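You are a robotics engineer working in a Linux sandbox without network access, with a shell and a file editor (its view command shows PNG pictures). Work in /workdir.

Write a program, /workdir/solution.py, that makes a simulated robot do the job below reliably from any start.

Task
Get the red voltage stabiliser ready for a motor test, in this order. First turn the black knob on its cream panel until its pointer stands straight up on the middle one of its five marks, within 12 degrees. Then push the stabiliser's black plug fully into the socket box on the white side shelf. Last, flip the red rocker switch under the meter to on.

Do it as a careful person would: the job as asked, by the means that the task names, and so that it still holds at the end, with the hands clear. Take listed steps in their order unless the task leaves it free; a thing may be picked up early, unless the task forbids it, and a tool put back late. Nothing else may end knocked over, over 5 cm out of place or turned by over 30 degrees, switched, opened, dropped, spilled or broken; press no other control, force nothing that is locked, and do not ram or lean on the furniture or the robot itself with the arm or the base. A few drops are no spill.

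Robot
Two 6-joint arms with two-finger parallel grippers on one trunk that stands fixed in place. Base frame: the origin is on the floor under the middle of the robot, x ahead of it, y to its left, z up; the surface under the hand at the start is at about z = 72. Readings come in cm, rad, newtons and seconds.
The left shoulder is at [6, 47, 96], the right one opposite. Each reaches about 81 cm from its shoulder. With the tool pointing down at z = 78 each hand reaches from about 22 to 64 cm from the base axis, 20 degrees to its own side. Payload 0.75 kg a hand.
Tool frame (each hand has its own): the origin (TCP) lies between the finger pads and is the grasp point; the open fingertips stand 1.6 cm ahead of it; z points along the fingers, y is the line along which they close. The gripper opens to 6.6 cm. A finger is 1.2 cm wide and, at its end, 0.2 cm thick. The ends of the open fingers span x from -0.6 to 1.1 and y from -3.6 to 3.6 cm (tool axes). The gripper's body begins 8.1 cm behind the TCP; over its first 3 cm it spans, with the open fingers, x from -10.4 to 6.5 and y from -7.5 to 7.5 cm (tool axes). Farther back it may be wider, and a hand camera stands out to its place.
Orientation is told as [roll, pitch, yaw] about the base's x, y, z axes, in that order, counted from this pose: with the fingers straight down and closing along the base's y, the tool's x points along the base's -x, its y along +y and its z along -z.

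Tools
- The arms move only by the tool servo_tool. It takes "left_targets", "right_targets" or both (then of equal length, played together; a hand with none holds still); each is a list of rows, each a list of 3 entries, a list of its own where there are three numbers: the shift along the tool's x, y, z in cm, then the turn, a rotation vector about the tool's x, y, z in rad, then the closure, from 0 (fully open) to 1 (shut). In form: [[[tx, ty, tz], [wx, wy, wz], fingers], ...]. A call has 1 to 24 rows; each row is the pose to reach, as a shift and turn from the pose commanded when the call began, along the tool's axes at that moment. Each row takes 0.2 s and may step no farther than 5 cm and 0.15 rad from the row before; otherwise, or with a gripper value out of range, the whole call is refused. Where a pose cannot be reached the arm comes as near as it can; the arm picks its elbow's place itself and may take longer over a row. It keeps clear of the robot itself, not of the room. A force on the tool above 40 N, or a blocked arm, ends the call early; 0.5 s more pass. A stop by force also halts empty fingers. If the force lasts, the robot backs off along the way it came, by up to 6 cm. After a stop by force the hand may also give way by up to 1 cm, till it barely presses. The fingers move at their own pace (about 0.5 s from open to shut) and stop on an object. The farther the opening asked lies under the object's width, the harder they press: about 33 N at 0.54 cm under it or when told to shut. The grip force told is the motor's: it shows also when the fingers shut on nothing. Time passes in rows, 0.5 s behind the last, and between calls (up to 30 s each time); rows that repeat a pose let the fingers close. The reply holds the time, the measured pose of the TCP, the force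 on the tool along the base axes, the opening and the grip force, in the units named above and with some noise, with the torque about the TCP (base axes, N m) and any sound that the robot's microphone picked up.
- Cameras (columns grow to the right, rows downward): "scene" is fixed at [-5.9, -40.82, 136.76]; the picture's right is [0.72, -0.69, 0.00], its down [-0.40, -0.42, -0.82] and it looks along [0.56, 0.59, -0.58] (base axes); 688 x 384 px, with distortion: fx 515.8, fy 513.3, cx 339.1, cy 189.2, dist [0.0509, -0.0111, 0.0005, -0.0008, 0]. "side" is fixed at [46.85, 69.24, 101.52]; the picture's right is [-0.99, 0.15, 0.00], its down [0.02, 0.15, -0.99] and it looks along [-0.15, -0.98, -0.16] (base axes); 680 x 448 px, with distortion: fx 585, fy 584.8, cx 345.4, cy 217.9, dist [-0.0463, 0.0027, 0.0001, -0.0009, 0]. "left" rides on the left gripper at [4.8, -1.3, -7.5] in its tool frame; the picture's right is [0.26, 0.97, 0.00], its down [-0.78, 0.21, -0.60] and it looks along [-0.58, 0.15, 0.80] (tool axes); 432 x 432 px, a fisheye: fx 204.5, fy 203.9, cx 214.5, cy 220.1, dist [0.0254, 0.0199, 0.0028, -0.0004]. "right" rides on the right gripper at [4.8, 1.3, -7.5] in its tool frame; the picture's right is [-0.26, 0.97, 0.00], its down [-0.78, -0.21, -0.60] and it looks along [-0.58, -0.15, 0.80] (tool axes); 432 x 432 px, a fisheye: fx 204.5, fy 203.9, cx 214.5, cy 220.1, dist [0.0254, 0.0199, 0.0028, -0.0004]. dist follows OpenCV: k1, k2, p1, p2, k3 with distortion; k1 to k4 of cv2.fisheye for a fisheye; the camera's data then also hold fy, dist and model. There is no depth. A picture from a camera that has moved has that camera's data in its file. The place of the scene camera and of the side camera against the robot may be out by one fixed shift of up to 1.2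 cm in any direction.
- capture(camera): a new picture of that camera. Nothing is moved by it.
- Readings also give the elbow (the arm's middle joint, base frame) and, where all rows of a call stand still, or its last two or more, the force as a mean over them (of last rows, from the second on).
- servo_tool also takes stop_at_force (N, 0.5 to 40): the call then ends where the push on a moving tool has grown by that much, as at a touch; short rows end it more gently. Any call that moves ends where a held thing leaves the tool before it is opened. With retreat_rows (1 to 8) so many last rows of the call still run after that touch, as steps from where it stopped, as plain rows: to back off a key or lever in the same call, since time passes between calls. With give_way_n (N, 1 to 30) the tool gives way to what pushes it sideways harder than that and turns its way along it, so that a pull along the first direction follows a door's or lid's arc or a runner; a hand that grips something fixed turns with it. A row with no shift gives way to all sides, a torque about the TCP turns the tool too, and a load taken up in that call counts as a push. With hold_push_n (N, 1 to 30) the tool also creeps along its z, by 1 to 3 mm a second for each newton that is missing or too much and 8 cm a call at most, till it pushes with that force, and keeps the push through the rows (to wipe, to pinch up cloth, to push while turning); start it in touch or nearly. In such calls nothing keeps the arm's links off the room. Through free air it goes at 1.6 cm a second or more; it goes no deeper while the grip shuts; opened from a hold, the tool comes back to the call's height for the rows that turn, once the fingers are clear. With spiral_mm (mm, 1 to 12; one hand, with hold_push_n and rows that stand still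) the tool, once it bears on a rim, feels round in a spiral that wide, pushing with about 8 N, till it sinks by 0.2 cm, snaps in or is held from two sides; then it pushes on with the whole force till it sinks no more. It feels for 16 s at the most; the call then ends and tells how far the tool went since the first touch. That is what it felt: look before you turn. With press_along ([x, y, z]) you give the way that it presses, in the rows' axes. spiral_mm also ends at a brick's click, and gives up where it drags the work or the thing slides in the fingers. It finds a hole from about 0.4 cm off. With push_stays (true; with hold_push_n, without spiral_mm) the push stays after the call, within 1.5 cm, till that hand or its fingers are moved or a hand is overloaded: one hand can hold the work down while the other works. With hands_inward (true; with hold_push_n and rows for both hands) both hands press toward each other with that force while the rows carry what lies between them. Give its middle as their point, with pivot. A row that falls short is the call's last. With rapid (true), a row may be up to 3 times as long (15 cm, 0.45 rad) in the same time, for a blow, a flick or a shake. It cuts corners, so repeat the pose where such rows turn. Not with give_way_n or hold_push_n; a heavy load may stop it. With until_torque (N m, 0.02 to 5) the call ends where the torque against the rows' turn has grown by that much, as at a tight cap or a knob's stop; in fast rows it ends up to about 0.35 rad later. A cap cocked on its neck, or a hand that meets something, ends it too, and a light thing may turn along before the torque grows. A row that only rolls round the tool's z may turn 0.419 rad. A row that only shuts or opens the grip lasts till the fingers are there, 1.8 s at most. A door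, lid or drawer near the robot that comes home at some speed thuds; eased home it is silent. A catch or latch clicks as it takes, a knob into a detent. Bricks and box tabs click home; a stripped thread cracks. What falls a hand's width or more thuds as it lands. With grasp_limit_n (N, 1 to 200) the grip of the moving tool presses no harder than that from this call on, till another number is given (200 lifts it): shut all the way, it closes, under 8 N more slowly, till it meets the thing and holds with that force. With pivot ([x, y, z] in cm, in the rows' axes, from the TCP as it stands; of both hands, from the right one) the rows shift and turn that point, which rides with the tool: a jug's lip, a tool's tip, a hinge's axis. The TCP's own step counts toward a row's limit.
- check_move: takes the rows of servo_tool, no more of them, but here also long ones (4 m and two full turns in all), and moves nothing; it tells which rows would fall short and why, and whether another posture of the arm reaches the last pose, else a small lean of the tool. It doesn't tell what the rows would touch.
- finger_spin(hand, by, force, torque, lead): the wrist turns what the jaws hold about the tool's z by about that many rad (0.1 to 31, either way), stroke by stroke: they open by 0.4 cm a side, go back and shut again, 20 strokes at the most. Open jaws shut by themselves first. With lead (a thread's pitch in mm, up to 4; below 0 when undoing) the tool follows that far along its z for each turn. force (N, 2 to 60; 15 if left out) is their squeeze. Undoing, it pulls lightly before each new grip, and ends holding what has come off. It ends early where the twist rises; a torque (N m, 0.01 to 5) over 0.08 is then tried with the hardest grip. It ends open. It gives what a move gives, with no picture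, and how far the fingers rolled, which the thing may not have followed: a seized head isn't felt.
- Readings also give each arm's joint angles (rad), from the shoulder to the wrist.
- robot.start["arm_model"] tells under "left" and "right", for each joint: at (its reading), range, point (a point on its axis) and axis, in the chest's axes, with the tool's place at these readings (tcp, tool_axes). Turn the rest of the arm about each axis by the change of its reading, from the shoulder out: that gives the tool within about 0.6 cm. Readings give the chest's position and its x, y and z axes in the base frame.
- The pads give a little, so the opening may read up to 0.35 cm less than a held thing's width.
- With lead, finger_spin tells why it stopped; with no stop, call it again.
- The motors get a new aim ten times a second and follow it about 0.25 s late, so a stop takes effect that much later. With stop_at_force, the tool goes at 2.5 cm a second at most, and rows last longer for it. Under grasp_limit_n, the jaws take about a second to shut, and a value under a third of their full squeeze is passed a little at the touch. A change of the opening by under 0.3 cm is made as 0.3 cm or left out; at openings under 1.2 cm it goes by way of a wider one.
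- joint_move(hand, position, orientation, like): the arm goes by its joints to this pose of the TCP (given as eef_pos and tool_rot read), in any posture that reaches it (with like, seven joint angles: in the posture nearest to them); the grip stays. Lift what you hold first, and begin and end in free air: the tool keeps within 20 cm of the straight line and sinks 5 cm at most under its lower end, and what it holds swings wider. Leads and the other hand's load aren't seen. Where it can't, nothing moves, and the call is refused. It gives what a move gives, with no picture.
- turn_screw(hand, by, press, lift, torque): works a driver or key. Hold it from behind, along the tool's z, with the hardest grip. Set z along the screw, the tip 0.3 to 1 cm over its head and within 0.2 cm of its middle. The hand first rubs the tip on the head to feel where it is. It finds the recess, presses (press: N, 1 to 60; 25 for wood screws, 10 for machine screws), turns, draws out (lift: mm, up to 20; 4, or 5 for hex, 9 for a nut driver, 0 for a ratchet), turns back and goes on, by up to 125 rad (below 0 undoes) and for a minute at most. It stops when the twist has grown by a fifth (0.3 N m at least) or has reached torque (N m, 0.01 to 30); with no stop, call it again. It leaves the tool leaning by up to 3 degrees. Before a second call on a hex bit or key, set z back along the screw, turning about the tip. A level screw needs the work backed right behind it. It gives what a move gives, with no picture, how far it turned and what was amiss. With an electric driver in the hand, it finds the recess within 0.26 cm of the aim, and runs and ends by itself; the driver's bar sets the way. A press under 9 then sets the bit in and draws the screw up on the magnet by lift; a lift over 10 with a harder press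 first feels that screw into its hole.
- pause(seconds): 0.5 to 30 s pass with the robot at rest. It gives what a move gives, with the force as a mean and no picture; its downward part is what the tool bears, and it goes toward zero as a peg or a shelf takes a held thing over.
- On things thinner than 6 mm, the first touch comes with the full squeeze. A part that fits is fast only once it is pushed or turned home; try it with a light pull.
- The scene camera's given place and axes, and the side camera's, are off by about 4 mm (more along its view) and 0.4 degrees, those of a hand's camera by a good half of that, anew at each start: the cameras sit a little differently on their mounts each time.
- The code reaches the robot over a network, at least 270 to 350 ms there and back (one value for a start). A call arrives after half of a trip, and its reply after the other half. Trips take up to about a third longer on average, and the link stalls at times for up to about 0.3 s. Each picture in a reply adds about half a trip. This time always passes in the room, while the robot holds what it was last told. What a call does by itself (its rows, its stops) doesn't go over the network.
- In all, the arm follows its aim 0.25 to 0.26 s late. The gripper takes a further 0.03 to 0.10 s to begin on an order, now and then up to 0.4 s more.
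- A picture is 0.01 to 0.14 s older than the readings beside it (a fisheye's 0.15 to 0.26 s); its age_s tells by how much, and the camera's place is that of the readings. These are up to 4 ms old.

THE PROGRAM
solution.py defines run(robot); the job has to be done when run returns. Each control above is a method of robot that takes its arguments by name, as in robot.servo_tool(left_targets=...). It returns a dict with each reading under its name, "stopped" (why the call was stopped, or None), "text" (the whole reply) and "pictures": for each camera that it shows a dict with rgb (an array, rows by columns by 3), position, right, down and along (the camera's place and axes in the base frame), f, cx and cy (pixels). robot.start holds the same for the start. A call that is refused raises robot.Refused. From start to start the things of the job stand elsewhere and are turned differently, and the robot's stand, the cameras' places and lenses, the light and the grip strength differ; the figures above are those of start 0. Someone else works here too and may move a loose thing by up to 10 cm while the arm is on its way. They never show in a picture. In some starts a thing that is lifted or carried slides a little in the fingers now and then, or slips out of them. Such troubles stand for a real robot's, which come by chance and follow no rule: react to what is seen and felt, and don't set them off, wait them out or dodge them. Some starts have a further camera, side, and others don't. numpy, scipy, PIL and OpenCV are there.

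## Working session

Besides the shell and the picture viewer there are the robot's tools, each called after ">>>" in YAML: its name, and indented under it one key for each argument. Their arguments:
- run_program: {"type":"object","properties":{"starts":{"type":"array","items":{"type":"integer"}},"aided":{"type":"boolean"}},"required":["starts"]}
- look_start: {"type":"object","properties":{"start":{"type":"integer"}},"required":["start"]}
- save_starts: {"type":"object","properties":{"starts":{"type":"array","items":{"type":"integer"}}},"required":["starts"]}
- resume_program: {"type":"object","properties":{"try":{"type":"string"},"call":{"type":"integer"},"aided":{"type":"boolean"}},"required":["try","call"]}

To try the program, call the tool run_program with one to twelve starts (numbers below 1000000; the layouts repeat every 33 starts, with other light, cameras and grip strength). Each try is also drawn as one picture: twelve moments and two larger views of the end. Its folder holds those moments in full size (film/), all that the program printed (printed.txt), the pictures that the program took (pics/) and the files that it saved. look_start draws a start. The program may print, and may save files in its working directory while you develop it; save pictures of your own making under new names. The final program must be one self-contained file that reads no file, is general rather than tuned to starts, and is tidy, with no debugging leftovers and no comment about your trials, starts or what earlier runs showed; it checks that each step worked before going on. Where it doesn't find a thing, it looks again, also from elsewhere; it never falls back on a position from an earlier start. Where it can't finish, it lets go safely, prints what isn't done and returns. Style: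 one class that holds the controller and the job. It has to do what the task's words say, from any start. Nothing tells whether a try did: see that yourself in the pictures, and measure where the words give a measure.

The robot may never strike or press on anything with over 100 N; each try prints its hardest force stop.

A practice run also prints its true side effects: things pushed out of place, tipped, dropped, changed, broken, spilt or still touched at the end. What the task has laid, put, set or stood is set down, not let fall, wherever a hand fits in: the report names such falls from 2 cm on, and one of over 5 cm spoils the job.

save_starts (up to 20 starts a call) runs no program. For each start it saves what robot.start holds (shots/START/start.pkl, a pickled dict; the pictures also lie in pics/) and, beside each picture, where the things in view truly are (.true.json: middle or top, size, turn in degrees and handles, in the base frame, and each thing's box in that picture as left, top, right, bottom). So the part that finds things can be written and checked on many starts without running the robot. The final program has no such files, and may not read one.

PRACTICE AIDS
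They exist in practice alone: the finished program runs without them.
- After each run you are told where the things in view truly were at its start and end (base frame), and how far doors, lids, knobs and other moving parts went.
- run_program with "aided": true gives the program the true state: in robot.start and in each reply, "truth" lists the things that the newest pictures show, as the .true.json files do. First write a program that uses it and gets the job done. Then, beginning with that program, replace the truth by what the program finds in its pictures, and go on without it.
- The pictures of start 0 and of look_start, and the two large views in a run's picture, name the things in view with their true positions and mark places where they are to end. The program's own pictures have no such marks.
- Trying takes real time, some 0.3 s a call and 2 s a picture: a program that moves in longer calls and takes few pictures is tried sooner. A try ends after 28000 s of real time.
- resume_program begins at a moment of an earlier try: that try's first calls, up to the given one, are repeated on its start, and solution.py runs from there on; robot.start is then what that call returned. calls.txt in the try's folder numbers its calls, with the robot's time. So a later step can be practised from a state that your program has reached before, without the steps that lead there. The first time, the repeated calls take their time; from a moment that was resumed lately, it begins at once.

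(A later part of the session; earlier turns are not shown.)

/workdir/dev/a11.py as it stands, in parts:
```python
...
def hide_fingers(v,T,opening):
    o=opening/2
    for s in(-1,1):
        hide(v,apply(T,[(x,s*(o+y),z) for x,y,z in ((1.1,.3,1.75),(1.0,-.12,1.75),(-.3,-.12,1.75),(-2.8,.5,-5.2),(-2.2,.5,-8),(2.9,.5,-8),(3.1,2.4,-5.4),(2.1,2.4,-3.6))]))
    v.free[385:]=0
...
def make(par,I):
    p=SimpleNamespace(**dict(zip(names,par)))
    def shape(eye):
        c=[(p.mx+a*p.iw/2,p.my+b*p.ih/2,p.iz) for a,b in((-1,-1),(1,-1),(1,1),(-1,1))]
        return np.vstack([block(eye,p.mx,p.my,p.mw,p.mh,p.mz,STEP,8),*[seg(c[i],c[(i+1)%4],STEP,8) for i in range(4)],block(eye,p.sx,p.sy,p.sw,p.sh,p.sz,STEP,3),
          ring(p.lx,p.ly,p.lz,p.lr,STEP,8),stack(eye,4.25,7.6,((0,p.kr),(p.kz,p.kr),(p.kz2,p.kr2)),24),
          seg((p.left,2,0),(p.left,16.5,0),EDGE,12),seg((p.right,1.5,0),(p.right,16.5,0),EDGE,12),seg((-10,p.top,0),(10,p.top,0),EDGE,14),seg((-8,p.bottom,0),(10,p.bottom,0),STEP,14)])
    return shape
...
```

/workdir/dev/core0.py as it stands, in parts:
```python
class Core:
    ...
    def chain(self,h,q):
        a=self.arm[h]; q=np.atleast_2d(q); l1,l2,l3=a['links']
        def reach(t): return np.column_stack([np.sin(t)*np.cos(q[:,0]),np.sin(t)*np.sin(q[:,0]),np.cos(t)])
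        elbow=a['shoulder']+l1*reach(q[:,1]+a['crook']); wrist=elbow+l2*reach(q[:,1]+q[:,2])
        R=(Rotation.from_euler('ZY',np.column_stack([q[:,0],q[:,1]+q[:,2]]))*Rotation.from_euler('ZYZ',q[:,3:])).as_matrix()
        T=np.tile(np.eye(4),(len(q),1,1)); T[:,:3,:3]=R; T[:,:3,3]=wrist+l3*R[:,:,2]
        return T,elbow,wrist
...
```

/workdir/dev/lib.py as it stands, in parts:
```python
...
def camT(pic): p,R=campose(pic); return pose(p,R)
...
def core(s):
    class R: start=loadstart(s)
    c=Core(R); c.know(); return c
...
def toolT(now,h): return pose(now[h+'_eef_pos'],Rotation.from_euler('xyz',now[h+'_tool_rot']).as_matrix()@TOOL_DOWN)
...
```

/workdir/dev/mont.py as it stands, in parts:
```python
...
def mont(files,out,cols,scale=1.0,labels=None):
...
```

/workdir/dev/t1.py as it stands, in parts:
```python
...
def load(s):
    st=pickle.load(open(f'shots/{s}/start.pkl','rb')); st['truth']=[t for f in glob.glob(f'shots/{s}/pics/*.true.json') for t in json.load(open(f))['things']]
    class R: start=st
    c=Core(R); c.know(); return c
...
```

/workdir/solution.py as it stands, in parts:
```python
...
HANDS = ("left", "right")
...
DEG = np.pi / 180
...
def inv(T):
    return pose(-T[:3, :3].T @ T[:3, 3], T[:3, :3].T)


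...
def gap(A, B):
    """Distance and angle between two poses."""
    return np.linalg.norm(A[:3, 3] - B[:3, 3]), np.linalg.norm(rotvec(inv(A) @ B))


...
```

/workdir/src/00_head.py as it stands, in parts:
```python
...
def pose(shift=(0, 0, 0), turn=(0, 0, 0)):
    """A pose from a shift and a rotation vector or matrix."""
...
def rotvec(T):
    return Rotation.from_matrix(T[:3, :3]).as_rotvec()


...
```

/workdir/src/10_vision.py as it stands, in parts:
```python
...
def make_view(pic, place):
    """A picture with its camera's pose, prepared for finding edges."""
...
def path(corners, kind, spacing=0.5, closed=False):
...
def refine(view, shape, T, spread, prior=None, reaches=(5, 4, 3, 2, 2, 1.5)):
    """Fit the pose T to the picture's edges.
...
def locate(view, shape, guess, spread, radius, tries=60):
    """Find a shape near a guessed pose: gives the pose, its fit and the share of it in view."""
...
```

View /workdir/start0/pics/000_scene.png

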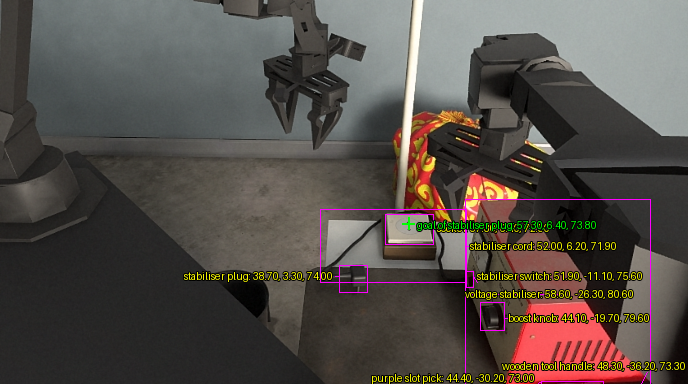

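```bash
cd /workdir && cat dev/cam.py dev/mont.py dev/plot.py dev/t1.py dev/summ.py dev/a6.py; python dev/summ.py; cat runs/005_start3/printed.txt | head -30; cat shots/0/pics/*scene.true.json | head -80
```

```text
def campose(pic):
    U,_,V=np.linalg.svd(np.column_stack([pic['right'],pic['down'],pic['along']])); return np.array(pic['position'],float),U@V
def lens(pic,X):
    d=pic.get('dist',np.zeros(5)); x,y,z=X[...,0],X[...,1],X[...,2]
    if pic.get('model')=='fisheye':
        r=np.maximum(np.hypot(x,y),1e-9); t=np.arctan2(r,z); s=t*t
        k=t*(1+s*(d[0]+s*(d[1]+s*(d[2]+s*d[3]))))/r; u,v=x*k,y*k
    else:
        z=np.maximum(z,1e-3); x,y=x/z,y/z; s=np.minimum(x*x+y*y,1.5); k=1+s*(d[0]+s*(d[1]+s*d[4]))
        u=x*k+2*d[2]*x*y+d[3]*(s+2*x*x); v=y*k+d[2]*(s+2*y*y)+2*d[3]*x*y
    return np.stack([pic['f']*u+pic['cx'],pic.get('fy',pic['f'])*v+pic['cy']],-1)
def rays(pic,uv):
    K=np.array([[pic['f'],0,pic['cx']],[0,pic['fy'],pic['cy']],[0,0,1]]); uv=np.asarray(uv,float).reshape(-1,1,2)
    f=cv2.fisheye.undistortPoints if pic['model']=='fisheye' else cv2.undistortPoints
    n=f(uv,K,np.array(pic['dist'],float)).reshape(-1,2); n=np.c_[n,np.ones(len(n))]; return n/np.linalg.norm(n,axis=1)[:,None]
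def crop(pic,x0,y0,x1,y1,k=5,grid=10,gain=1.):
    im=cv2.cvtColor(pic['rgb'],cv2.COLOR_RGB2BGR)
    M=np.array([[k,0,-x0*k],[0,k,-y0*k]],float)
    im=cv2.warpAffine(im,M,((x1-x0)*k,(y1-y0)*k),flags=cv2.INTER_CUBIC); im=np.clip(im*gain,0,255).astype(np.uint8)
    if grid:
        for x in range(-(-x0//grid)*grid,x1,grid):
            cv2.line(im,((x-x0)*k,0),((x-x0)*k,6),(0,255,255)); 
            if x%(2*grid)==0: cv2.putText(im,str(x),((x-x0)*k-10,18),0,.35,(0,255,255))
        for y in range(-(-y0//grid)*grid,y1,grid):
            cv2.line(im,(0,(y-y0)*k),(6,(y-y0)*k),(0,255,255))
            if y%(2*grid)==0: cv2.putText(im,str(y),(8,(y-y0)*k+4),0,.35,(0,255,255))
    return im
import sys,cv2,numpy as np
def mont(files,out,cols,scale=1.0,labels=None):
    ims=[cv2.imread(f) if isinstance(f,str) else f for f in files]
    ims=[cv2.resize(i,None,fx=scale,fy=scale,interpolation=cv2.INTER_AREA if scale<1 else cv2.INTER_CUBIC) for i in ims]
    h=max(i.shape[0] for i in ims);w=max(i.shape[1] for i in ims)
    rows=(len(ims)+cols-1)//cols
    M=np.zeros((rows*h,cols*w,3),np.uint8)
    for k,i in enumerate(ims):
        r,c=divmod(k,cols);M[r*h:r*h+i.shape[0],c*w:c*w+i.shape[1]]=i
        if labels: cv2.putText(M,str(labels[k]),(c*w+3,r*h+15),0,0.5,(0,255,255),1)
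    cv2.imwrite(out,M)
if __name__=='__main__':
    mont(sys.argv[4:],sys.argv[1],int(sys.argv[2]),float(sys.argv[3]),[f.split('/')[-1] for f in sys.argv[4:]])
import cv2,numpy as np
def plot(series,title='',size=(330,260),xl=None,yl=None,line=False):
    W,H=size; im=np.full((H,W,3),255,np.uint8)
    X=np.concatenate([np.asarray(s[0],float) for s in series]);Y=np.concatenate([np.asarray(s[1],float) for s in series])
    x0,x1=xl or (X.min(),X.max()+1e-9);y0,y1=yl or (Y.min(),Y.max()+1e-9)
    f=lambda x,y:(int(35+(W-45)*(x-x0)/(x1-x0)),int(H-20-(H-40)*(y-y0)/(y1-y0)))
    for t in np.linspace(0,1,5):
        x=x0+t*(x1-x0);y=y0+t*(y1-y0)
        cv2.line(im,f(x,y0),f(x,y1),(220,220,220));cv2.line(im,f(x0,y),f(x1,y),(220,220,220))
        cv2.putText(im,'%.3g'%x,(f(x,y0)[0]-12,H-5),0,.33,(0,0,0));cv2.putText(im,'%.3g'%y,(0,f(x0,y)[1]+3),0,.33,(0,0,0))
    C=[(255,0,0),(0,0,255),(0,150,0),(0,150,255),(200,0,200),(0,0,0)]
    for k,s in enumerate(series):
        P=[f(x,y) for x,y in zip(s[0],s[1])]
        for p in P: cv2.circle(im,p,2,C[k%6],-1)
        if line: cv2.polylines(im,[np.array(P)],False,C[k%6])
    cv2.putText(im,title,(40,12),0,.45,(0,0,0)); return im
exec(open('src/00_head.py').read()); exec(open('dev/core0.py').read())
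import pickle,json,glob,warnings
def load(s):
    st=pickle.load(open(f'shots/{s}/start.pkl','rb')); st['truth']=[t for f in glob.glob(f'shots/{s}/pics/*.true.json') for t in json.load(open(f))['things']]
    class R: start=st
    c=Core(R); c.know(); return c
if __name__=='__main__':
  c=load(0)
  for h in HANDS: print(c.arm[h],gap(c.chain(h,c.joints(h))[0][0],c.tool(h)),c.solve(h,c.tool(h))-c.joints(h))
  for s in range(33):
    c=load(s); out=''
    for h in HANDS: c.now[h+'_joint angles']=np.insert(c.solve(h,facing((27,38*(1 if h=='left' else -1),103),(.3,0,-1),(-1,0,0)))*c.arm[h]['sign'],2,0)
    def test(T,skip):
        q=c.solve('left',T,0.05)
        return '  -  ' if q is None else '%5.1f'%c.clearance('left',q,5.,skip)[0]
    for tilt in (20,28,35,45):
        out+=' |'
        for flip in (0,np.pi):
            G=pose(turn=UP*(flip+np.pi/2))@pose(turn=(0,-tilt*DEG,0))@pose((0,0,-.3),TOOL_DOWN)
            out+=test(c.plug@G,('plug','table'))
        out+=' s'+test(c.socket@pose((0,0,1.1),UP*np.pi)@pose(turn=UP*np.pi/2)@pose(turn=(0,-tilt*DEG,0))@pose((0,0,-.3),TOOL_DOWN),('plug','table','socket'))
    print('%2d'%s,out)
import json,pickle,glob,numpy as np
for s in range(33):
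    d=pickle.load(open(f'shots/{s}/start.pkl','rb'))
    T={}
    for f in glob.glob(f'shots/{s}/pics/*.true.json'):
        for t in json.load(open(f))['things']: T[t['name']]=t
    k=T.get('boost knob');p=T.get('stabiliser plug');so=T.get('socket');sw=T.get('stabiliser switch');v=T.get('voltage stabiliser')
    print(s,'knob',k['centre'],k['axis'],k['now'],k['shut_open'],'plug',p['centre'],p['yaw'],p['tilt'],p['size'],'sock',so['centre'],so['yaw'],'sw',sw['centre'],sw['now'],'vs',v['centre'],v['yaw'],v['size'])
for s in range(33):
    d=pickle.load(open(f'shots/{s}/start.pkl','rb'))
    print(s,d['left_eef_pos'],d['right_eef_pos'],d['chest position'],list(d['pictures']),[ (np.round(d['pictures'][c]['position']).tolist(),d['pictures'][c]['rgb'].shape,d['pictures'][c]['f']) for c in d['pictures']], d['arm_model']['left']['point'][0])
exec(open('dev/lib.py').read())
def rect(pic,F,x0,x1,y0,y1,k,gain=1.3,z=0):
    X,Y=np.meshgrid(np.arange(x0,x1,1/k),np.arange(y1,y0,-1/k)); P=np.stack([X,Y,X*0+z],-1)
    uv=lens(pic,apply(F,P)).astype(np.float32); im=cv2.remap(pic['rgb'][...,::-1],uv[...,0],uv[...,1],cv2.INTER_CUBIC); im=np.clip(im*gain,0,255).astype(np.uint8)
    for x in range(int(np.ceil(x0)),int(x1)+1):
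        u=int((x-x0)*k); cv2.line(im,(u,0),(u,8),(0,255,255)); cv2.putText(im,str(x),(u-5,20),0,.35,(0,255,255))
    for y in range(int(np.ceil(y0)),int(y1)+1):
        v=int((y1-y)*k); cv2.line(im,(0,v),(8,v),(0,255,255)); cv2.putText(im,str(y),(10,v+4),0,.35,(0,255,255))
    return im
if __name__=='__main__':
    c=core(3); L=pickle.load(open(f'runs/005_start3/log.pkl','rb'))
    I=[rect(L[i]['pic'],inv(camT(L[i]['pic']))@c.panel,-13,13,-2,19,30) for i in (3,18)]
    I+=[rect(L[i]['pic'],inv(camT(L[i]['pic']))@c.socket,-9,11,-7,7,39,1) for i in (26,28)]
    mont(I,'dev/m.png',2)
0 knob [44.1, -19.7, 79.6] [0.77, -0.64, 0.0] 0.0 [0.0, 160.0] plug [38.7, 3.3, 74.0] -127.0 2 [3.4, 4.5, 4.0] sock [57.3, 6.4, 72.5] 45.0 sw [51.9, -11.1, 75.6] -12.0 vs [58.6, -26.3, 80.6] 50.0 [21.5, 30.1, 17.2]
1 knob [40.5, -16.1, 79.6] [0.77, -0.64, 0.0] 0.0 [0.0, 160.0] plug [40.8, -5.9, 74.0] -155.0 1 [3.4, 4.5, 4.0] sock [53.7, 9.9, 72.5] 45.0 sw [48.4, -7.6, 75.6] -12.0 vs [55.1, -22.8, 80.6] 50.0 [21.5, 30.1, 17.2]
2 knob [55.1, -7.7, 79.6] [1.0, 0.09, 0.0] 0.0 [0.0, 160.0] plug [33.2, 1.0, 74.0] 61.0 1 [3.4, 4.5, 4.0] sock [46.0, 20.0, 72.5] 90.0 sw [54.5, 3.9, 75.6] -12.0 vs [70.1, -2.2, 80.6] 95.0 [21.5, 30.1, 17.2]
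3 knob [47.6, -16.1, 79.6] [0.77, -0.64, 0.0] 0.0 [0.0, 160.0] plug [39.3, -1.9, 74.0] 123.0 0 [3.4, 4.5, 4.0] sock [60.8, 9.9, 72.5] 45.0 sw [55.4, -7.5, 75.6] -12.0 vs [62.2, -22.8, 80.6] 50.0 [21.5, 30.1, 17.2]
4 knob [44.1, -19.7, 79.6] [0.77, -0.64, 0.0] 0.0 [0.0, 160.0] plug [35.4, 5.8, 74.0] -10.0 2 [3.4, 4.5, 4.0] sock [57.3, 6.4, 72.5] 45.0 sw [51.9, -11.1, 75.6] -12.0 vs [58.6, -26.3, 80.6] 50.0 [21.5, 30.1, 17.2]
5 knob [40.5, -16.1, 79.6] [0.77, -0.64, 0.0] 0.0 [0.0, 160.0] plug [36.3, -12.6, 74.0] -158.0 1 [3.4, 4.5, 4.0] sock [53.7, 9.9, 72.5] 45.0 sw [48.4, -7.6, 75.6] -12.0 vs [55.1, -22.8, 80.6] 50.0 [21.5, 30.1, 17.2]
6 knob [44.1, -12.6, 79.6] [0.77, -0.64, 0.0] 0.0 [0.0, 160.0] plug [40.5, -4.7, 74.0] 175.0 1 [3.4, 4.5, 4.0] sock [57.3, 13.4, 72.5] 45.0 sw [51.9, -4.0, 75.6] -12.0 vs [58.6, -19.3, 80.6] 50.0 [21.5, 30.1, 17.2]
7 knob [40.5, -16.1, 79.6] [0.77, -0.64, 0.0] 0.0 [0.0, 160.0] plug [30.1, -2.0, 74.0] 148.0 1 [3.4, 4.5, 4.0] sock [53.7, 9.9, 72.5] 45.0 sw [48.4, -7.6, 75.6] -12.0 vs [55.1, -22.8, 80.6] 50.0 [21.5, 30.1, 17.2]
8 knob [40.5, -16.1, 79.6] [0.77, -0.64, 0.0] 0.0 [0.0, 160.0] plug [43.4, -2.7, 74.0] -135.0 0 [3.4, 4.5, 4.0] sock [53.7, 9.9, 72.5] 45.0 sw [48.4, -7.6, 75.6] -12.0 vs [55.1, -22.8, 80.6] 50.0 [21.5, 30.1, 17.2]
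9 knob [44.1, -19.7, 79.6] [0.77, -0.64, 0.0] 0.0 [0.0, 160.0] plug [37.9, -10.3, 74.0] -159.0 1 [3.4, 4.5, 4.0] sock [57.3, 6.4, 72.5] 45.0 sw [51.9, -11.1, 75.6] -12.0 vs [58.6, -26.3, 80.6] 50.0 [21.5, 30.1, 17.2]
10 knob [40.5, -16.1, 79.6] [0.77, -0.64, 0.0] 0.0 [0.0, 160.0] plug [39.3, -5.1, 74.0] 17.0 0 [3.4, 4.5, 4.0] sock [53.7, 9.9, 72.5] 45.0 sw [48.4, -7.5, 75.6] -12.0 vs [55.1, -22.8, 80.6] 50.0 [21.5, 30.1, 17.2]
11 knob [40.5, -16.1, 79.6] [0.77, -0.64, 0.0] 0.0 [0.0, 160.0] plug [35.8, 0.8, 74.0] 111.0 0 [3.4, 4.5, 4.0] sock [53.7, 9.9, 72.5] 45.0 sw [48.4, -7.6, 75.6] -12.0 vs [55.1, -22.8, 80.6] 50.0 [21.5, 30.1, 17.2]
12 knob [40.5, -16.1, 79.6] [0.77, -0.64, 0.0] 0.0 [0.0, 160.0] plug [31.3, -2.5, 74.0] -158.0 1 [3.4, 4.5, 4.0] sock [53.7, 9.9, 72.5] 45.0 sw [48.4, -7.5, 75.6] -12.0 vs [55.1, -22.8, 80.6] 50.0 [21.5, 30.1, 17.2]
13 knob [47.6, -16.1, 79.6] [0.77, -0.64, 0.0] 0.0 [0.0, 160.0] plug [32.7, -1.8, 74.0] 135.0 1 [3.4, 4.5, 4.0] sock [60.8, 9.9, 72.5] 45.0 sw [55.4, -7.6, 75.6] -12.0 vs [62.2, -22.8, 80.6] 50.0 [21.5, 30.1, 17.2]
14 knob [37.0, -19.7, 79.6] [0.77, -0.64, 0.0] 0.0 [0.0, 160.0] plug [34.9, -13.3, 74.0] -139.0 2 [3.4, 4.5, 4.0] sock [50.2, 6.4, 72.5] 45.0 sw [44.8, -11.1, 75.6] -12.0 vs [51.5, -26.3, 80.6] 50.0 [21.5, 30.1, 17.2]
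15 knob [44.1, -12.6, 79.6] [0.77, -0.64, 0.0] 0.0 [0.0, 160.0] plug [38.9, -3.1, 73.9] 15.0 5 [3.4, 4.5, 4.0] sock [57.3, 13.4, 72.5] 45.0 sw [51.9, -4.0, 75.6] -12.0 vs [58.6, -19.3, 80.6] 50.0 [21.5, 30.1, 17.2]
16 knob [40.5, -16.1, 79.6] [0.77, -0.64, 0.0] 0.0 [0.0, 160.0] plug [36.0, 7.2, 74.0] 144.0 0 [3.4, 4.5, 4.0] sock [53.7, 9.9, 72.5] 45.0 sw [48.4, -7.6, 75.6] -12.0 vs [55.1, -22.8, 80.6] 50.0 [21.5, 30.1, 17.2]
17 knob [40.1, 12.3, 79.6] [1.0, 0.09, 0.0] 0.0 [0.0, 160.0] plug [28.6, 25.6, 74.0] 75.0 1 [3.4, 4.5, 4.0] sock [31.0, 40.0, 72.5] 90.0 sw [39.5, 23.9, 75.6] -12.0 vs [55.1, 17.8, 80.6] 95.0 [21.5, 30.1, 17.2]
18 knob [40.5, -16.1, 79.6] [0.77, -0.64, 0.0] 0.0 [0.0, 160.0] plug [31.7, -10.2, 73.9] 14.0 9 [3.4, 4.5, 4.0] sock [53.7, 9.9, 72.5] 45.0 sw [48.4, -7.6, 75.6] -12.0 vs [55.1, -22.8, 80.6] 50.0 [21.5, 30.1, 17.2]
19 knob [55.1, -7.7, 79.6] [1.0, 0.09, 0.0] 0.0 [0.0, 160.0] plug [29.5, -1.7, 74.0] 153.0 0 [3.4, 4.5, 4.0] sock [46.0, 20.0, 72.5] 90.0 sw [54.5, 3.9, 75.6] -12.0 vs [70.1, -2.2, 80.6] 95.0 [21.5, 30.1, 17.2]
20 knob [40.5, -16.1, 79.6] [0.77, -0.64, 0.0] 0.0 [0.0, 160.0] plug [32.9, -13.5, 73.8] 9.0 10 [3.4, 4.5, 4.0] sock [53.7, 9.9, 72.5] 45.0 sw [48.4, -7.6, 75.6] -12.0 vs [55.1, -22.8, 80.6] 50.0 [21.5, 30.1, 17.2]
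21 knob [44.1, -19.7, 79.6] [0.77, -0.64, 0.0] 0.0 [0.0, 160.0] plug [29.0, -2.7, 74.1] -5.0 3 [3.4, 4.5, 4.0] sock [57.3, 6.4, 72.5] 45.0 sw [51.9, -11.1, 75.6] -12.0 vs [58.6, -26.3, 80.6] 50.0 [21.5, 30.1, 17.2]
22 knob [44.1, -12.6, 79.6] [0.77, -0.64, 0.0] 0.0 [0.0, 160.0] plug [42.5, 5.3, 74.0] 26.0 2 [3.4, 4.5, 4.0] sock [57.3, 13.4, 72.5] 45.0 sw [51.9, -4.0, 75.6] -12.0 vs [58.6, -19.3, 80.6] 50.0 [21.5, 30.1, 17.2]
23 knob [40.5, -16.1, 79.6] [0.77, -0.64, 0.0] 0.0 [0.0, 160.0] plug [36.4, -4.5, 74.0] -75.0 1 [3.4, 4.5, 4.0] sock [53.7, 9.9, 72.5] 45.0 sw [48.4, -7.5, 75.6] -12.0 vs [55.1, -22.8, 80.6] 50.0 [21.5, 30.1, 17.2]
24 knob [44.1, -19.7, 79.6] [0.77, -0.64, 0.0] 0.0 [0.0, 160.0] plug [33.6, 2.9, 74.0] 121.0 1 [3.4, 4.5, 4.0] sock [57.3, 6.4, 72.5] 45.0 sw [51.9, -11.1, 75.6] -12.0 vs [58.6, -26.3, 80.6] 50.0 [21.5, 30.1, 17.2]
25 knob [40.5, -23.2, 79.6] [0.77, -0.64, 0.0] 0.0 [0.0, 160.0] plug [33.0, 2.1, 74.0] 164.0 0 [3.4, 4.5, 4.0] sock [53.7, 2.8, 72.5] 45.0 sw [48.4, -14.6, 75.6] -12.0 vs [55.1, -29.9, 80.6] 50.0 [21.5, 30.1, 17.2]
26 knob [40.5, -16.1, 79.6] [0.77, -0.64, 0.0] 0.0 [0.0, 160.0] plug [32.5, -5.9, 74.0] 178.0 1 [3.4, 4.5, 4.0] sock [53.7, 9.9, 72.5] 45.0 sw [48.4, -7.6, 75.6] -12.0 vs [55.1, -22.8, 80.6] 50.0 [21.5, 30.1, 17.2]
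27 knob [40.5, -23.2, 79.6] [0.77, -0.64, 0.0] 0.0 [0.0, 160.0] plug [33.0, 3.2, 74.0] 110.0 1 [3.4, 4.5, 4.0] sock [53.7, 2.8, 72.5] 45.0 sw [48.4, -14.6, 75.6] -12.0 vs [55.1, -29.9, 80.6] 50.0 [21.5, 30.1, 17.2]
28 knob [40.5, -16.1, 79.6] [0.77, -0.64, 0.0] 0.0 [0.0, 160.0] plug [36.7, -5.5, 74.0] 2.0 2 [3.4, 4.5, 4.0] sock [53.7, 9.9, 72.5] 45.0 sw [48.4, -7.5, 75.6] -12.0 vs [55.1, -22.8, 80.6] 50.0 [21.5, 30.1, 17.2]
29 knob [40.5, -16.1, 79.6] [0.77, -0.64, 0.0] 0.0 [0.0, 160.0] plug [33.6, -11.6, 74.0] -103.0 1 [3.4, 4.5, 4.0] sock [53.7, 9.9, 72.5] 45.0 sw [48.4, -7.6, 75.6] -12.0 vs [55.1, -22.8, 80.6] 50.0 [21.5, 30.1, 17.2]
30 knob [40.5, -16.1, 79.6] [0.77, -0.64, 0.0] 0.0 [0.0, 160.0] plug [41.4, -3.6, 74.0] -138.0 0 [3.4, 4.5, 4.0] sock [53.7, 9.9, 72.5] 45.0 sw [48.4, -7.6, 75.6] -12.0 vs [55.1, -22.8, 80.6] 50.0 [21.5, 30.1, 17.2]
31 knob [40.5, -16.1, 79.6] [0.77, -0.64, 0.0] 0.0 [0.0, 160.0] plug [32.8, 2.3, 74.0] 65.0 0 [3.4, 4.5, 4.0] sock [53.7, 9.9, 72.5] 45.0 sw [48.4, -7.6, 75.6] -12.0 vs [55.1, -22.8, 80.6] 50.0 [21.5, 30.1, 17.2]
32 knob [44.1, -12.6, 79.6] [0.77, -0.64, 0.0] 0.0 [0.0, 160.0] plug [32.6, -0.9, 74.0] 94.0 1 [3.4, 4.5, 4.0] sock [57.3, 13.4, 72.5] 45.0 sw [51.9, -4.0, 75.6] -12.0 vs [58.6, -19.3, 80.6] 50.0 [21.5, 30.1, 17.2]
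0 [39.06, 14.85, 97.85] [37.03, -19.41, 99.98] [-0.01, 0.02, 96.01] ['scene', 'right', 'left', 'side'] [([-6.0, -41.0, 137.0], (384, 688, 3), 515.8), ([32.0, -18.0, 107.0], (432, 432, 3), 204.5), ([34.0, 14.0, 105.0], (432, 432, 3), 204.5), ([47.0, 69.0, 102.0], (448, 680, 3), 585.0)] [6.0, 47.0, -4.81]
1 [33.48, 11.45, 102.91] [31.82, -15.56, 104.86] [0.02, 0.0, 96.0] ['scene', 'right', 'left', 'side'] [([73.0, 13.0, 149.0], (384, 688, 3), 442.0), ([27.0, -14.0, 112.0], (432, 432, 3), 204.5), ([29.0, 10.0, 110.0], (432, 432, 3), 204.5), ([58.0, 63.0, 114.0], (448, 680, 3), 585.0)] [6.0, 47.0, -4.8]
2 [35.82, 21.44, 98.19] [39.19, -14.2, 94.18] [0.0, -0.0, 96.0] ['scene', 'right', 'left', 'side'] [([3.0, 38.0, 148.0], (384, 688, 3), 515.8), ([34.0, -13.0, 102.0], (432, 432, 3), 204.5), ([31.0, 20.0, 106.0], (432, 432, 3), 204.5), ([-14.0, -51.0, 103.0], (448, 680, 3), 585.0)] [6.0, 47.0, -4.8]
3 [40.17, 11.54, 96.61] [40.22, -24.32, 101.18] [-0.02, 0.0, 96.0] ['scene', 'right', 'left', 'side'] [([72.0, 54.0, 125.0], (384, 688, 3), 515.8), ([36.0, -23.0, 109.0], (432, 432, 3), 204.5), ([35.0, 10.0, 104.0], (432, 432, 3), 204.5), ([7.0, 60.0, 115.0], (448, 680, 3), 585.0)] [6.0, 47.0, -4.8]
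4 [32.68, 13.69, 104.74] [45.77, -31.48, 99.38] [0.01, -0.02, 95.99] ['scene', 'right', 'left', 'side'] [([-9.0, -50.0, 128.0], (384, 688, 3), 515.8), ([41.0, -30.0, 107.0], (432, 432, 3), 204.5), ([28.0, 12.0, 112.0], (432, 432, 3), 204.5), ([53.0, 69.0, 102.0], (448, 680, 3), 585.0)] [6.0, 47.0, -4.8]
5 [40.5, 10.31, 94.1] [35.48, -22.18, 103.86] [-0.02, 0.01, 95.98] ['scene', 'right', 'left', 'side'] [([4.0, -33.0, 148.0], (384, 688, 3), 515.8), ([31.0, -21.0, 111.0], (432, 432, 3), 204.5), ([36.0, 9.0, 102.0], (432, 432, 3), 204.5), ([34.0, 69.0, 110.0], (448, 680, 3), 585.0)] [6.0, 47.0, -4.8]
6 [32.71, 13.5, 99.17] [33.46, -11.59, 102.27] [0.01, 0.01, 96.0] ['scene', 'right', 'left', 'side'] [([-6.0, -43.0, 128.0], (384, 688, 3), 515.8), ([29.0, -10.0, 110.0], (432, 432, 3), 204.5), ([28.0, 12.0, 107.0], (432, 432, 3), 204.5), ([40.0, 72.0, 110.0], (448, 680, 3), 585.0)] [6.0, 47.0, -4.8]
7 [33.5, 11.67, 102.45] [35.44, -22.24, 101.26] [0.0, -0.0, 96.0] ['scene', 'right', 'left', 'side'] [([-12.0, -41.0, 130.0], (384, 688, 3), 515.8), ([31.0, -21.0, 109.0], (432, 432, 3), 204.5), ([29.0, 10.0, 110.0], (432, 432, 3), 204.5), ([66.0, 63.0, 102.0], (448, 680, 3), 585.0)] [6.0, 47.0, -4.8]
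8 [32.98, 12.94, 103.41] [37.16, -19.26, 102.65] [-0.0, -0.0, 95.99] ['scene', 'right', 'left', 'side'] [([-2.0, -36.0, 143.0], (384, 688, 3), 515.8), ([32.0, -18.0, 110.0], (432, 432, 3), 204.5), ([28.0, 12.0, 111.0], (432, 432, 3), 204.5), ([24.0, 70.0, 106.0], (448, 680, 3), 585.0)] [6.0, 47.0, -4.81]
9 [35.04, 4.91, 100.98] [38.08, -23.1, 104.27] [-0.0, -0.01, 96.0] ['scene', 'right', 'left', 'side'] [([61.0, 51.0, 131.0], (384, 688, 3), 515.8), ([33.0, -22.0, 112.0], (432, 432, 3), 204.5), ([30.0, 4.0, 109.0], (432, 432, 3), 204.5), ([-18.0, -43.0, 116.0], (448, 680, 3), 585.0)] [6.0, 47.0, -4.81]
10 [38.78, 15.69, 97.64] [36.35, -20.76, 103.42] [-0.0, 0.01, 96.0] ['scene', 'right', 'left', 'side'] [([72.0, 19.0, 149.0], (384, 688, 3), 449.3), ([32.0, -19.0, 111.0], (432, 432, 3), 204.5), ([34.0, 14.0, 105.0], (432, 432, 3), 204.5), ([53.0, 67.0, 106.0], (448, 680, 3), 585.0)] [6.0, 47.0, -4.8]
11 [33.56, 11.21, 100.24] [37.21, -19.07, 98.98] [-0.01, -0.01, 96.0] ['scene', 'right', 'left', 'side'] [([5.0, -34.0, 148.0], (384, 688, 3), 515.8), ([33.0, -18.0, 106.0], (432, 432, 3), 204.5), ([29.0, 10.0, 108.0], (432, 432, 3), 204.5), ([68.0, 62.0, 101.0], (448, 680, 3), 585.0)] [6.0, 47.0, -4.81]
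12 [33.63, 11.14, 103.17] [36.33, -20.74, 104.14] [0.0, -0.02, 96.01] ['scene', 'right', 'left', 'side'] [([8.0, -37.0, 147.0], (384, 688, 3), 515.8), ([32.0, -19.0, 112.0], (432, 432, 3), 204.5), ([29.0, 10.0, 111.0], (432, 432, 3), 204.5), ([63.0, 63.0, 110.0], (448, 680, 3), 585.0)] [6.0, 47.0, -4.8]
13 [34.03, 9.74, 99.8] [37.36, -18.69, 95.87] [-0.01, -0.0, 96.0] ['scene', 'right', 'left', 'side'] [([48.0, 45.0, 151.0], (384, 688, 3), 515.8), ([33.0, -17.0, 103.0], (432, 432, 3), 204.5), ([29.0, 8.0, 107.0], (432, 432, 3), 204.5), ([-11.0, -51.0, 116.0], (448, 680, 3), 585.0)] [6.0, 47.0, -4.8]
14 [28.36, 6.19, 104.61] [41.44, -25.35, 103.05] [0.01, 0.02, 96.0] ['scene', 'right', 'left', 'side'] [([-12.0, -48.0, 131.0], (384, 688, 3), 515.8), ([37.0, -24.0, 111.0], (432, 432, 3), 204.5), ([24.0, 5.0, 112.0], (432, 432, 3), 204.5), ([47.0, 67.0, 104.0], (448, 680, 3), 585.0)] [6.0, 47.0, -4.81]
15 [36.96, 19.5, 98.4] [37.06, -19.39, 100.47] [0.0, 0.01, 96.02] ['scene', 'right', 'left', 'side'] [([92.0, 77.0, 145.0], (384, 688, 3), 515.8), ([32.0, -18.0, 108.0], (432, 432, 3), 204.5), ([32.0, 18.0, 106.0], (432, 432, 3), 204.5), ([23.0, 68.0, 117.0], (448, 680, 3), 585.0)] [6.0, 47.0, -4.8]
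16 [33.89, 10.12, 98.6] [37.1, -19.24, 95.31] [-0.0, 0.01, 95.99] ['scene', 'right', 'left', 'side'] [([32.0, 64.0, 127.0], (384, 688, 3), 515.8), ([32.0, -18.0, 103.0], (432, 432, 3), 204.5), ([29.0, 9.0, 106.0], (432, 432, 3), 204.5), ([-21.0, -43.0, 117.0], (448, 680, 3), 585.0)] [6.0, 47.0, -4.8]
17 [23.41, 34.7, 102.01] [28.84, 1.76, 91.72] [0.01, -0.0, 96.0] ['scene', 'right', 'left', 'side'] [([-2.0, 76.0, 125.0], (384, 688, 3), 515.8), ([24.0, 3.0, 99.0], (432, 432, 3), 204.5), ([19.0, 33.0, 110.0], (432, 432, 3), 204.5), ([13.0, -51.0, 107.0], (448, 680, 3), 585.0)] [6.0, 47.0, -4.8]
18 [28.2, 6.8, 104.69] [36.34, -20.63, 104.88] [0.01, -0.01, 96.0] ['scene', 'right', 'left', 'side'] [([-12.0, -33.0, 137.0], (384, 688, 3), 515.8), ([32.0, -19.0, 112.0], (432, 432, 3), 204.5), ([23.0, 5.0, 112.0], (432, 432, 3), 204.5), ([63.0, 63.0, 106.0], (448, 680, 3), 585.0)] [6.0, 47.0, -4.8]
19 [39.3, 14.09, 96.22] [32.49, -13.87, 102.83] [-0.02, -0.01, 96.01] ['scene', 'right', 'left', 'side'] [([52.0, -38.0, 146.0], (384, 688, 3), 490.2), ([28.0, -12.0, 110.0], (432, 432, 3), 204.5), ([35.0, 13.0, 104.0], (432, 432, 3), 204.5), ([-10.0, -54.0, 112.0], (448, 680, 3), 585.0)] [6.0, 47.0, -4.8]
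20 [34.3, 8.7, 98.54] [37.52, -18.39, 94.29] [-0.0, -0.0, 96.0] ['scene', 'right', 'left', 'side'] [([-15.0, -32.0, 135.0], (384, 688, 3), 515.8), ([33.0, -17.0, 102.0], (432, 432, 3), 204.5), ([30.0, 7.0, 106.0], (432, 432, 3), 204.5), ([30.0, 67.0, 117.0], (448, 680, 3), 585.0)] [6.0, 47.0, -4.81]
21 [39.85, 12.7, 96.55] [36.75, -19.98, 102.6] [-0.01, 0.0, 96.0] ['scene', 'right', 'left', 'side'] [([69.0, 51.0, 131.0], (384, 688, 3), 515.8), ([32.0, -19.0, 110.0], (432, 432, 3), 204.5), ([35.0, 11.0, 104.0], (432, 432, 3), 204.5), ([9.0, 68.0, 106.0], (448, 680, 3), 585.0)] [6.0, 47.0, -4.8]
22 [33.05, 12.71, 102.67] [38.89, -15.2, 98.1] [-0.01, 0.01, 95.98] ['scene', 'right', 'left', 'side'] [([75.0, 67.0, 167.0], (384, 688, 3), 515.8), ([34.0, -14.0, 106.0], (432, 432, 3), 204.5), ([28.0, 11.0, 110.0], (432, 432, 3), 204.5), ([39.0, 74.0, 104.0], (448, 680, 3), 585.0)] [6.0, 47.0, -4.8]
23 [39.25, 14.28, 96.27] [43.11, -25.05, 96.45] [0.0, -0.0, 96.01] ['scene', 'right', 'left', 'side'] [([3.0, -32.0, 151.0], (384, 688, 3), 501.2), ([38.0, -24.0, 104.0], (432, 432, 3), 204.5), ([35.0, 13.0, 104.0], (432, 432, 3), 204.5), ([39.0, 68.0, 112.0], (448, 680, 3), 585.0)] [6.0, 47.0, -4.8]
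24 [34.7, 7.0, 100.21] [37.36, -18.72, 98.39] [-0.02, 0.01, 96.0] ['scene', 'right', 'left', 'side'] [([73.0, 85.0, 145.0], (384, 688, 3), 515.8), ([33.0, -17.0, 106.0], (432, 432, 3), 204.5), ([30.0, 6.0, 108.0], (432, 432, 3), 204.5), ([-17.0, -49.0, 113.0], (448, 680, 3), 585.0)] [6.0, 47.0, -4.81]
25 [34.8, 6.48, 99.28] [38.03, -29.28, 103.81] [0.01, 0.0, 95.99] ['scene', 'right', 'left', 'side'] [([-11.0, -49.0, 130.0], (384, 688, 3), 515.8), ([33.0, -28.0, 111.0], (432, 432, 3), 204.5), ([30.0, 5.0, 107.0], (432, 432, 3), 204.5), ([66.0, 56.0, 116.0], (448, 680, 3), 585.0)] [6.0, 47.0, -4.8]
26 [38.22, 16.9, 94.83] [39.78, -20.11, 97.76] [-0.01, -0.01, 96.0] ['scene', 'right', 'left', 'side'] [([-29.0, -51.0, 163.0], (384, 688, 3), 515.8), ([35.0, -19.0, 105.0], (432, 432, 3), 204.5), ([34.0, 16.0, 102.0], (432, 432, 3), 204.5), ([63.0, 61.0, 115.0], (448, 680, 3), 585.0)] [6.0, 47.0, -4.8]
27 [34.75, 6.73, 97.0] [44.17, -29.37, 95.07] [0.0, -0.01, 96.0] ['scene', 'right', 'left', 'side'] [([-3.0, -46.0, 139.0], (384, 688, 3), 515.8), ([40.0, -28.0, 103.0], (432, 432, 3), 204.5), ([30.0, 5.0, 105.0], (432, 432, 3), 204.5), ([65.0, 56.0, 113.0], (448, 680, 3), 585.0)] [6.0, 47.0, -4.8]
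28 [39.31, 14.17, 96.61] [40.08, -24.69, 94.48] [0.02, 0.0, 95.99] ['scene', 'right', 'left', 'side'] [([-7.0, -49.0, 131.0], (384, 688, 3), 515.8), ([35.0, -23.0, 102.0], (432, 432, 3), 204.5), ([35.0, 13.0, 104.0], (432, 432, 3), 204.5), ([19.0, 103.0, 113.0], (448, 680, 3), 585.0)] [6.0, 47.0, -4.8]
29 [39.6, 13.44, 94.79] [37.16, -19.18, 102.02] [-0.01, 0.0, 96.01] ['scene', 'right', 'left', 'side'] [([-2.0, -29.0, 147.0], (384, 688, 3), 495.5), ([32.0, -18.0, 109.0], (432, 432, 3), 204.5), ([35.0, 12.0, 102.0], (432, 432, 3), 204.5), ([35.0, 71.0, 105.0], (448, 680, 3), 585.0)] [6.0, 47.0, -4.81]
30 [38.06, 17.38, 95.3] [31.73, -15.76, 103.11] [0.01, 0.0, 95.99] ['scene', 'right', 'left', 'side'] [([-12.0, -36.0, 134.0], (384, 688, 3), 515.8), ([27.0, -14.0, 111.0], (432, 432, 3), 204.5), ([33.0, 16.0, 103.0], (432, 432, 3), 204.5), ([-2.0, 92.0, 133.0], (448, 680, 3), 585.0)] [6.0, 47.0, -4.8]
31 [33.58, 11.15, 99.19] [37.69, -18.01, 97.1] [0.01, -0.01, 96.01] ['scene', 'right', 'left', 'side'] [([5.0, -33.0, 150.0], (384, 688, 3), 515.8), ([33.0, -17.0, 105.0], (432, 432, 3), 204.5), ([29.0, 10.0, 107.0], (432, 432, 3), 204.5), ([54.0, 66.0, 116.0], (448, 680, 3), 585.0)] [6.0, 47.0, -4.8]
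32 [37.17, 19.23, 102.89] [33.79, -10.61, 104.55] [-0.02, 0.01, 96.02] ['scene', 'right', 'left', 'side'] [([59.0, 50.0, 142.0], (384, 688, 3), 515.8), ([29.0, -9.0, 112.0], (432, 432, 3), 204.5), ([32.0, 18.0, 110.0], (432, 432, 3), 204.5), ([18.0, 108.0, 116.0], (448, 680, 3), 585.0)] [6.0, 47.0, -4.8]
no room right [ 42.9 -14.9  81.9] 2.0
no room right [ 42.7 -15.2  86.1] 1.3
no room right [ 41.5 -17.3  84.5] 0.4
no room right [ 43.2 -13.5  86.9] 0.8
no ik right [36.  -5.5 79.6]
no ik left [ 44.5 -11.   82.4]
no room left [60.5 10.4 79.2] 1.0
no ik left [60.8  9.9 78.4]
no room left [60.8  9.9 77.4] 1.8
no room left [38.8  0.7 79.5] 1.9
no ik left [35.9  1.4 78.9]
{"time_s": 0.0, "things": [{"name": "boost knob", "centre": [44.1, -19.7, 79.6], "handles": [[43.7, -19.3, 79.6]], "moves": "turns", "axis": [0.77, -0.64, 0.0], "pivot": [44.7, -20.2, 79.6], "now": 0.0, "shut_open": [0.0, 160.0], "box": [480, 302, 504, 330]}, {"name": "stabiliser plug", "centre": [38.7, 3.3, 74.0], "size": [3.4, 4.5, 4.0], "yaw": -127.0, "tilt": 2, "foot_top_z": [72.0, 76.1], "box": [339, 265, 367, 292]}, {"name": "socket", "centre": [57.3, 6.4, 72.5], "size": [8.4, 8.4, 1.9], "yaw": 45.0, "tilt": 0, "foot_top_z": [71.6, 73.4], "box": [385, 214, 433, 244]}, {"name": "stabiliser switch", "centre": [51.9, -11.1, 75.6], "handles": [[51.5, -10.7, 76.3]], "moves": "turns", "axis": [0.64, 0.77, 0.0], "pivot": [52.1, -11.3, 75.7], "now": -12.0, "shut_open": [-12.0, 12.0], "box": [466, 271, 473, 287]}, {"name": "voltage stabiliser", "centre": [58.6, -26.3, 80.6], "size": [21.5, 30.1, 17.2], "yaw": 50.0, "tilt": 0, "foot_top_z": [72.0, 89.2], "box": [465, 199, 650, 388]}, {"name": "stabiliser cord", "centre": [52.0, 6.2, 71.9], "corners": [[54.3, 14.2, 69.5], [35.2, 6.8, 74.2], [53.4, -9.5, 73.4], [63.5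, 7.9, 72.9]], "top_z": 75.1, "box": [320, 209, 466, 282]}, {"name": "purple slot pick", "centre": [44.4, -30.2, 73.0], "size": [14.0, 2.1, 2.1], "yaw": 140.0, "tilt": 9, "foot_top_z": [71.8, 74.2], "box": [541, 381, 603, 387]}, {"name": "bearing cup", "centre": [41.9, -38.0, 72.8], "size": [5.2, 5.2, 1.6], "yaw": 45.0, "tilt": 0, "foot_top_z": [72.0, 73.6]}, {"name": "wooden tool handle", "centre": [48.3, -36.2, 73.3], "size": [18.2, 2.5, 2.5], "yaw": 146.0, "tilt": 0, "foot_top_z": [72.0, 74.5], "box": [640, 385, 655, 388]}, {"name": "insulation film square", "centre": [25.2, -39.4, 72.0], "corners": [[23.9, -38.5, 72.0], [24.3, -40.7, 72.0], [26.6, -40.3, 72.0], [26.2, -38.0, 72.0]], "top_z": 72.0, "own_corners": [[26.6, -40.3, 72.0], [26.2, -38.0, 72.0], [23.9, -38.5, 72.0], [24.3, -40.7, 72.0]], "lies_open": 1.0}, {"name": "insulation film square", "centre": [27.4, -42.6, 72.0], "corners": [[27.2, -41.0, 72.0], [25.7, -42.7, 72.0], [27.5, -44.3, 72.0], [29.0, -42.6, 72.0]], "top_z": 72.0, "own_corners": [[27.5, -44.3, 72.0], [29.0, -42.6, 72.0], [27.2, -41.0, 72.0], [25.7, -42.7, 72.0]], "lies_open": 1.0}, {"name": "insulation film square", "centre": [22.7, -41.9, 72.0], "corners": [[21.6, -40.6, 72.0], [21.4, -42.9, 72.0], [23.7, -43.2, 72.0], [24.0, -40.9, 72.0]], "top_z": 72.0, "own_corners": [[23.7, -43.2, 72.0], [24.0, -40.9, 72.0], [21.6, -40.6, 72.0], [21.4, -42.9, 72.0]], "lies_open": 1.0}, {"name": "insulation film square", "centre": [24.8, -45.2, 72.0], "corners": [[23.2, -44.8, 72.0], [24.5, -46.8, 72.0], [26.4, -45.6, 72.0], [25.2, -43.6, 72.0]], "top_z": 72.0, "own_corners": [[24.5, -46.8, 72.0], [26.4, -45.6, 72.0], [25.2, -43.6, 72.0], [23.2, -44.8, 72.0]], "lies_open": 1.0}, {"name": "insulation film square", "centre": [20.1, -44.5, 72.0], "corners":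 [[19.5, -42.9, 72.0], [18.6, -45.0, 72.0], [20.8, -46.0, 72.0], [21.7, -43.9, 72.0]], "top_z": 72.0, "own_corners": [[20.8, -46.0, 72.0], [21.7, -43.9, 72.0], [19.5, -42.9, 72.0], [18.6, -45.0, 72.0]], "lies_open": 1.0}, {"name": "insulation film square", "centre": [22.3, -47.7, 72.0], "corners": [[20.8, -46.9, 72.0], [21.5, -49.2, 72.0], [23.7, -48.6, 72.0], [23.1, -46.3, 72.0]], "top_z": 72.0, "own_corners": [[21.5, -49.2, 72.0], [23.7, -48.6, 72.0], [23.1, -46.3, 72.0], [20.8, -46.9, 72.0]], "lies_open": 1.0}, {"name": "small motor rotor", "centre": [44.9, -51.4, 74.0], "size": [10.3, 4.0, 4.0], "yaw": 107.0, "tilt": 11, "foot_top_z": [71.6, 76.3]}]}
```

```bash
cd /workdir && cat > dev/a12.py <<'EOF'
exec(open('dev/a11.py').read().split("if __name__")[0])
from scipy.optimize import least_squares
par=np.array([-5.26,11.11,6.86,5.69,.41,6.28,5.11,.39,-7.37,3.69,1.42,2.06,.6,-3.76,3.99,.54,.09,1.87,.3,1.78,1.45,-10.49,10.43,16.93,.73])
sh=make(par,None)
import os
if not os.path.exists('dev/pan.pkl'):
  out=[]
  for run,s in (('005_start3',3),('005_start2',2)):
    c=core(s); L=pickle.load(open(f'runs/{run}/log.pkl','rb'))
    for i,l in enumerate(L):
        if l['tag']=='look' and l['what']=='panel':
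            v=make_view(l['pic'],camT(l['pic'])); hide_fingers(v,toolT(l['now'],l['cam']),6.6)
            r=locate(v,sh,c.panel,[2]*3+[.08]*3,60); v.maps=None
            r=refine(v,sh,r[0],[9]*3+[1]*3)
            out.append(dict(s=s,h=l['cam'],now=l['now'],aim=l['aim'],cam=v.place,T=r[0],q=r[1]))
  pickle.dump(out,open('dev/pan.pkl','wb'))
D=pickle.load(open('dev/pan.pkl','rb'))
np.set_printoptions(precision=2,suppress=True,linewidth=170)
for s in (3,2):
  c=core(s)
  for h in HANDS:
    I=[d for d in D if d['s']==s and d['h']==h]
    Q=np.array([np.delete(d['now'][h+'_joint angles'],2)*c.arm[h]['sign'] for d in I])
    M=inv(toolT(I[0]['now'],h))@I[0]['cam']
    print(s,h,len(I),'fk gap',[np.round(gap(c.chain(h,q)[0][0],toolT(d['now'],h)),3).tolist() for q,d in zip(Q[:2],I)])
    def res(x,show=False):
        r=[]
        for q,d in zip(Q,I):
            T=c.chain(h,q+x[:6])[0][0]@pose(x[6:9],x[9:12])@M
            seen=inv(d['cam'])@d['T']; E=inv(c.panel@pose(x[12:15],(0,x[15],0))@pose((0,8,0)))@T@seen@pose((0,8,0))
            r.append(np.r_[E[:3,3]/.1,rotvec(E)/.005])
            if show: print('   ',E[:3,3],rotvec(E)/DEG, q)
        return np.r_[np.ravel(r),x[:6]/.04,x[6:9]/.2,x[9:12]/.005,x[12:15]/.05,x[15]/.005]
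    x=least_squares(res,np.zeros(16)).x; print('  off deg',x[:6]/DEG,'mount',x[6:9],x[9:12]/DEG,x[12:]); res(x,True)
EOF
python dev/a12.py
```

```text
3 left 3 fk gap [[0.132, 0.004], [0.025, 0.001]]
  off deg [ 1.28 -0.25 -0.37 -3.27 -0.17 -0.9 ] mount [0.   0.09 0.05] [ 0.17 -0.29 -0.01] [ 0.01  0.   -0.    0.  ]
    [ 0.11 -0.1   0.  ] [ 0.12  0.47 -0.19] [-1.04  0.65  1.29  0.52  0.51 -0.71]
    [-0.05  0.06 -0.  ] [-0.1  -0.17 -0.02] [-0.9   0.89  1.24  0.83  0.21 -0.95]
    [-0.04  0.05 -0.01] [-0.15 -0.12 -0.27] [-0.76  0.9   1.05 -0.7   0.61  1.02]
3 right 6 fk gap [[0.066, 0.002], [0.036, 0.003]]
  off deg [ 1.35  0.16 -0.61 -3.09 -0.89  0.81] mount [-0.24  0.23  0.15] [-0.03  0.07  0.01] [-0.01  0.   -0.    0.  ]
    [-0.   -0.    0.18] [ 0.35 -0.18  0.05] [ 1.1   0.85  0.91 -0.76  1.59  1.86]
    [-0.02 -0.12 -0.2 ] [-0.78  0.22  0.14] [ 1.09  0.65  1.52 -1.01  1.13  1.96]
    [0.   0.01 0.02] [ 0.43 -0.63  0.2 ] [ 1.06  0.87  1.3  -0.97  1.37  2.17]
    [0.   0.07 0.02] [-0.01 -0.12  0.13] [ 1.03  0.78  1.32 -0.92  1.05  1.77]
    [-0.05 -0.01  0.02] [ 0.29  0.74 -0.42] [ 1.01  0.99  1.04 -0.98  1.12  1.81]
    [ 0.04  0.06 -0.05] [-0.11  0.02  0.09] [ 0.8   0.45  1.6  -0.15  0.85  0.53]
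2 left 4 fk gap [[0.053, 0.003], [0.093, 0.003]]
  off deg [ 1.06 -0.06  0.18 -1.42  0.65  0.47] mount [0.05 0.01 0.09] [0.2  0.08 0.01] [-0.01 -0.    0.01  0.  ]
    [-0.02 -0.05 -0.06] [0.   0.01 0.21] [-1.14  0.98  0.67  0.77  1.28 -1.38]
    [-0.03  0.01  0.17] [ 0.81 -0.18 -0.1 ] [-1.06  1.03  0.94  1.1   0.73 -1.51]
    [-0.05 -0.   -0.05] [-0.57  0.12  0.03] [-1.03  0.95  1.2   1.08  0.89 -1.78]
    [ 0.05  0.03 -0.02] [-0.05  0.1  -0.09] [-0.9   0.72  1.47  0.86  0.35 -1.1 ]
2 right 6 fk gap [[0.062, 0.001], [0.069, 0.003]]
  off deg [ 1.81 -0.27  0.5  -3.74 -2.74 -1.71] mount [-0.05  0.14  0.05] [ 0.25 -0.14 -0.03] [-0.01 -0.   -0.02 -0.  ]
    [-0.02 -0.09 -0.01] [ 0.14  0.34 -0.05] [ 1.04  0.55  1.46 -0.9   0.84  1.48]
    [ 0.1  -0.09  0.02] [-0.06 -0.24  0.16] [ 0.88  0.53  1.74 -1.36  0.35  1.64]
    [-0.09  0.03  0.1 ] [ 0.88 -0.02 -0.1 ] [ 0.93  0.74  1.58 -1.49  0.66  2.05]
    [ 0.03 -0.   -0.01] [-0.18 -0.07  0.01] [ 0.91  0.66  1.54 -0.88  0.36  1.12]
    [-0.05  0.08 -0.12] [-0.7  -0.01  0.1 ] [ 0.96  0.85  1.34 -1.23  0.42  1.55]
    [-0.02  0.07 -0.04] [-0.1   0.01  0.01] [ 0.68  0.7   1.18  0.13  1.03 -0.51]
```

```bash
cd /workdir
cat > dev/a13.py <<'EOF'
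exec(open('dev/lib.py').read())
c=core(3); L=pickle.load(open(f'runs/005_start3/log.pkl','rb'))
I=[]
for i in (24,26,28):
    p=L[i]['pic']; I.append(cv2.resize(p['rgb'][...,::-1],None,fx=1.1,fy=1.1,interpolation=cv2.INTER_CUBIC))
mont(I,'dev/m.png',3)
EOF
python dev/a13.py
```

```text
(no output)
```

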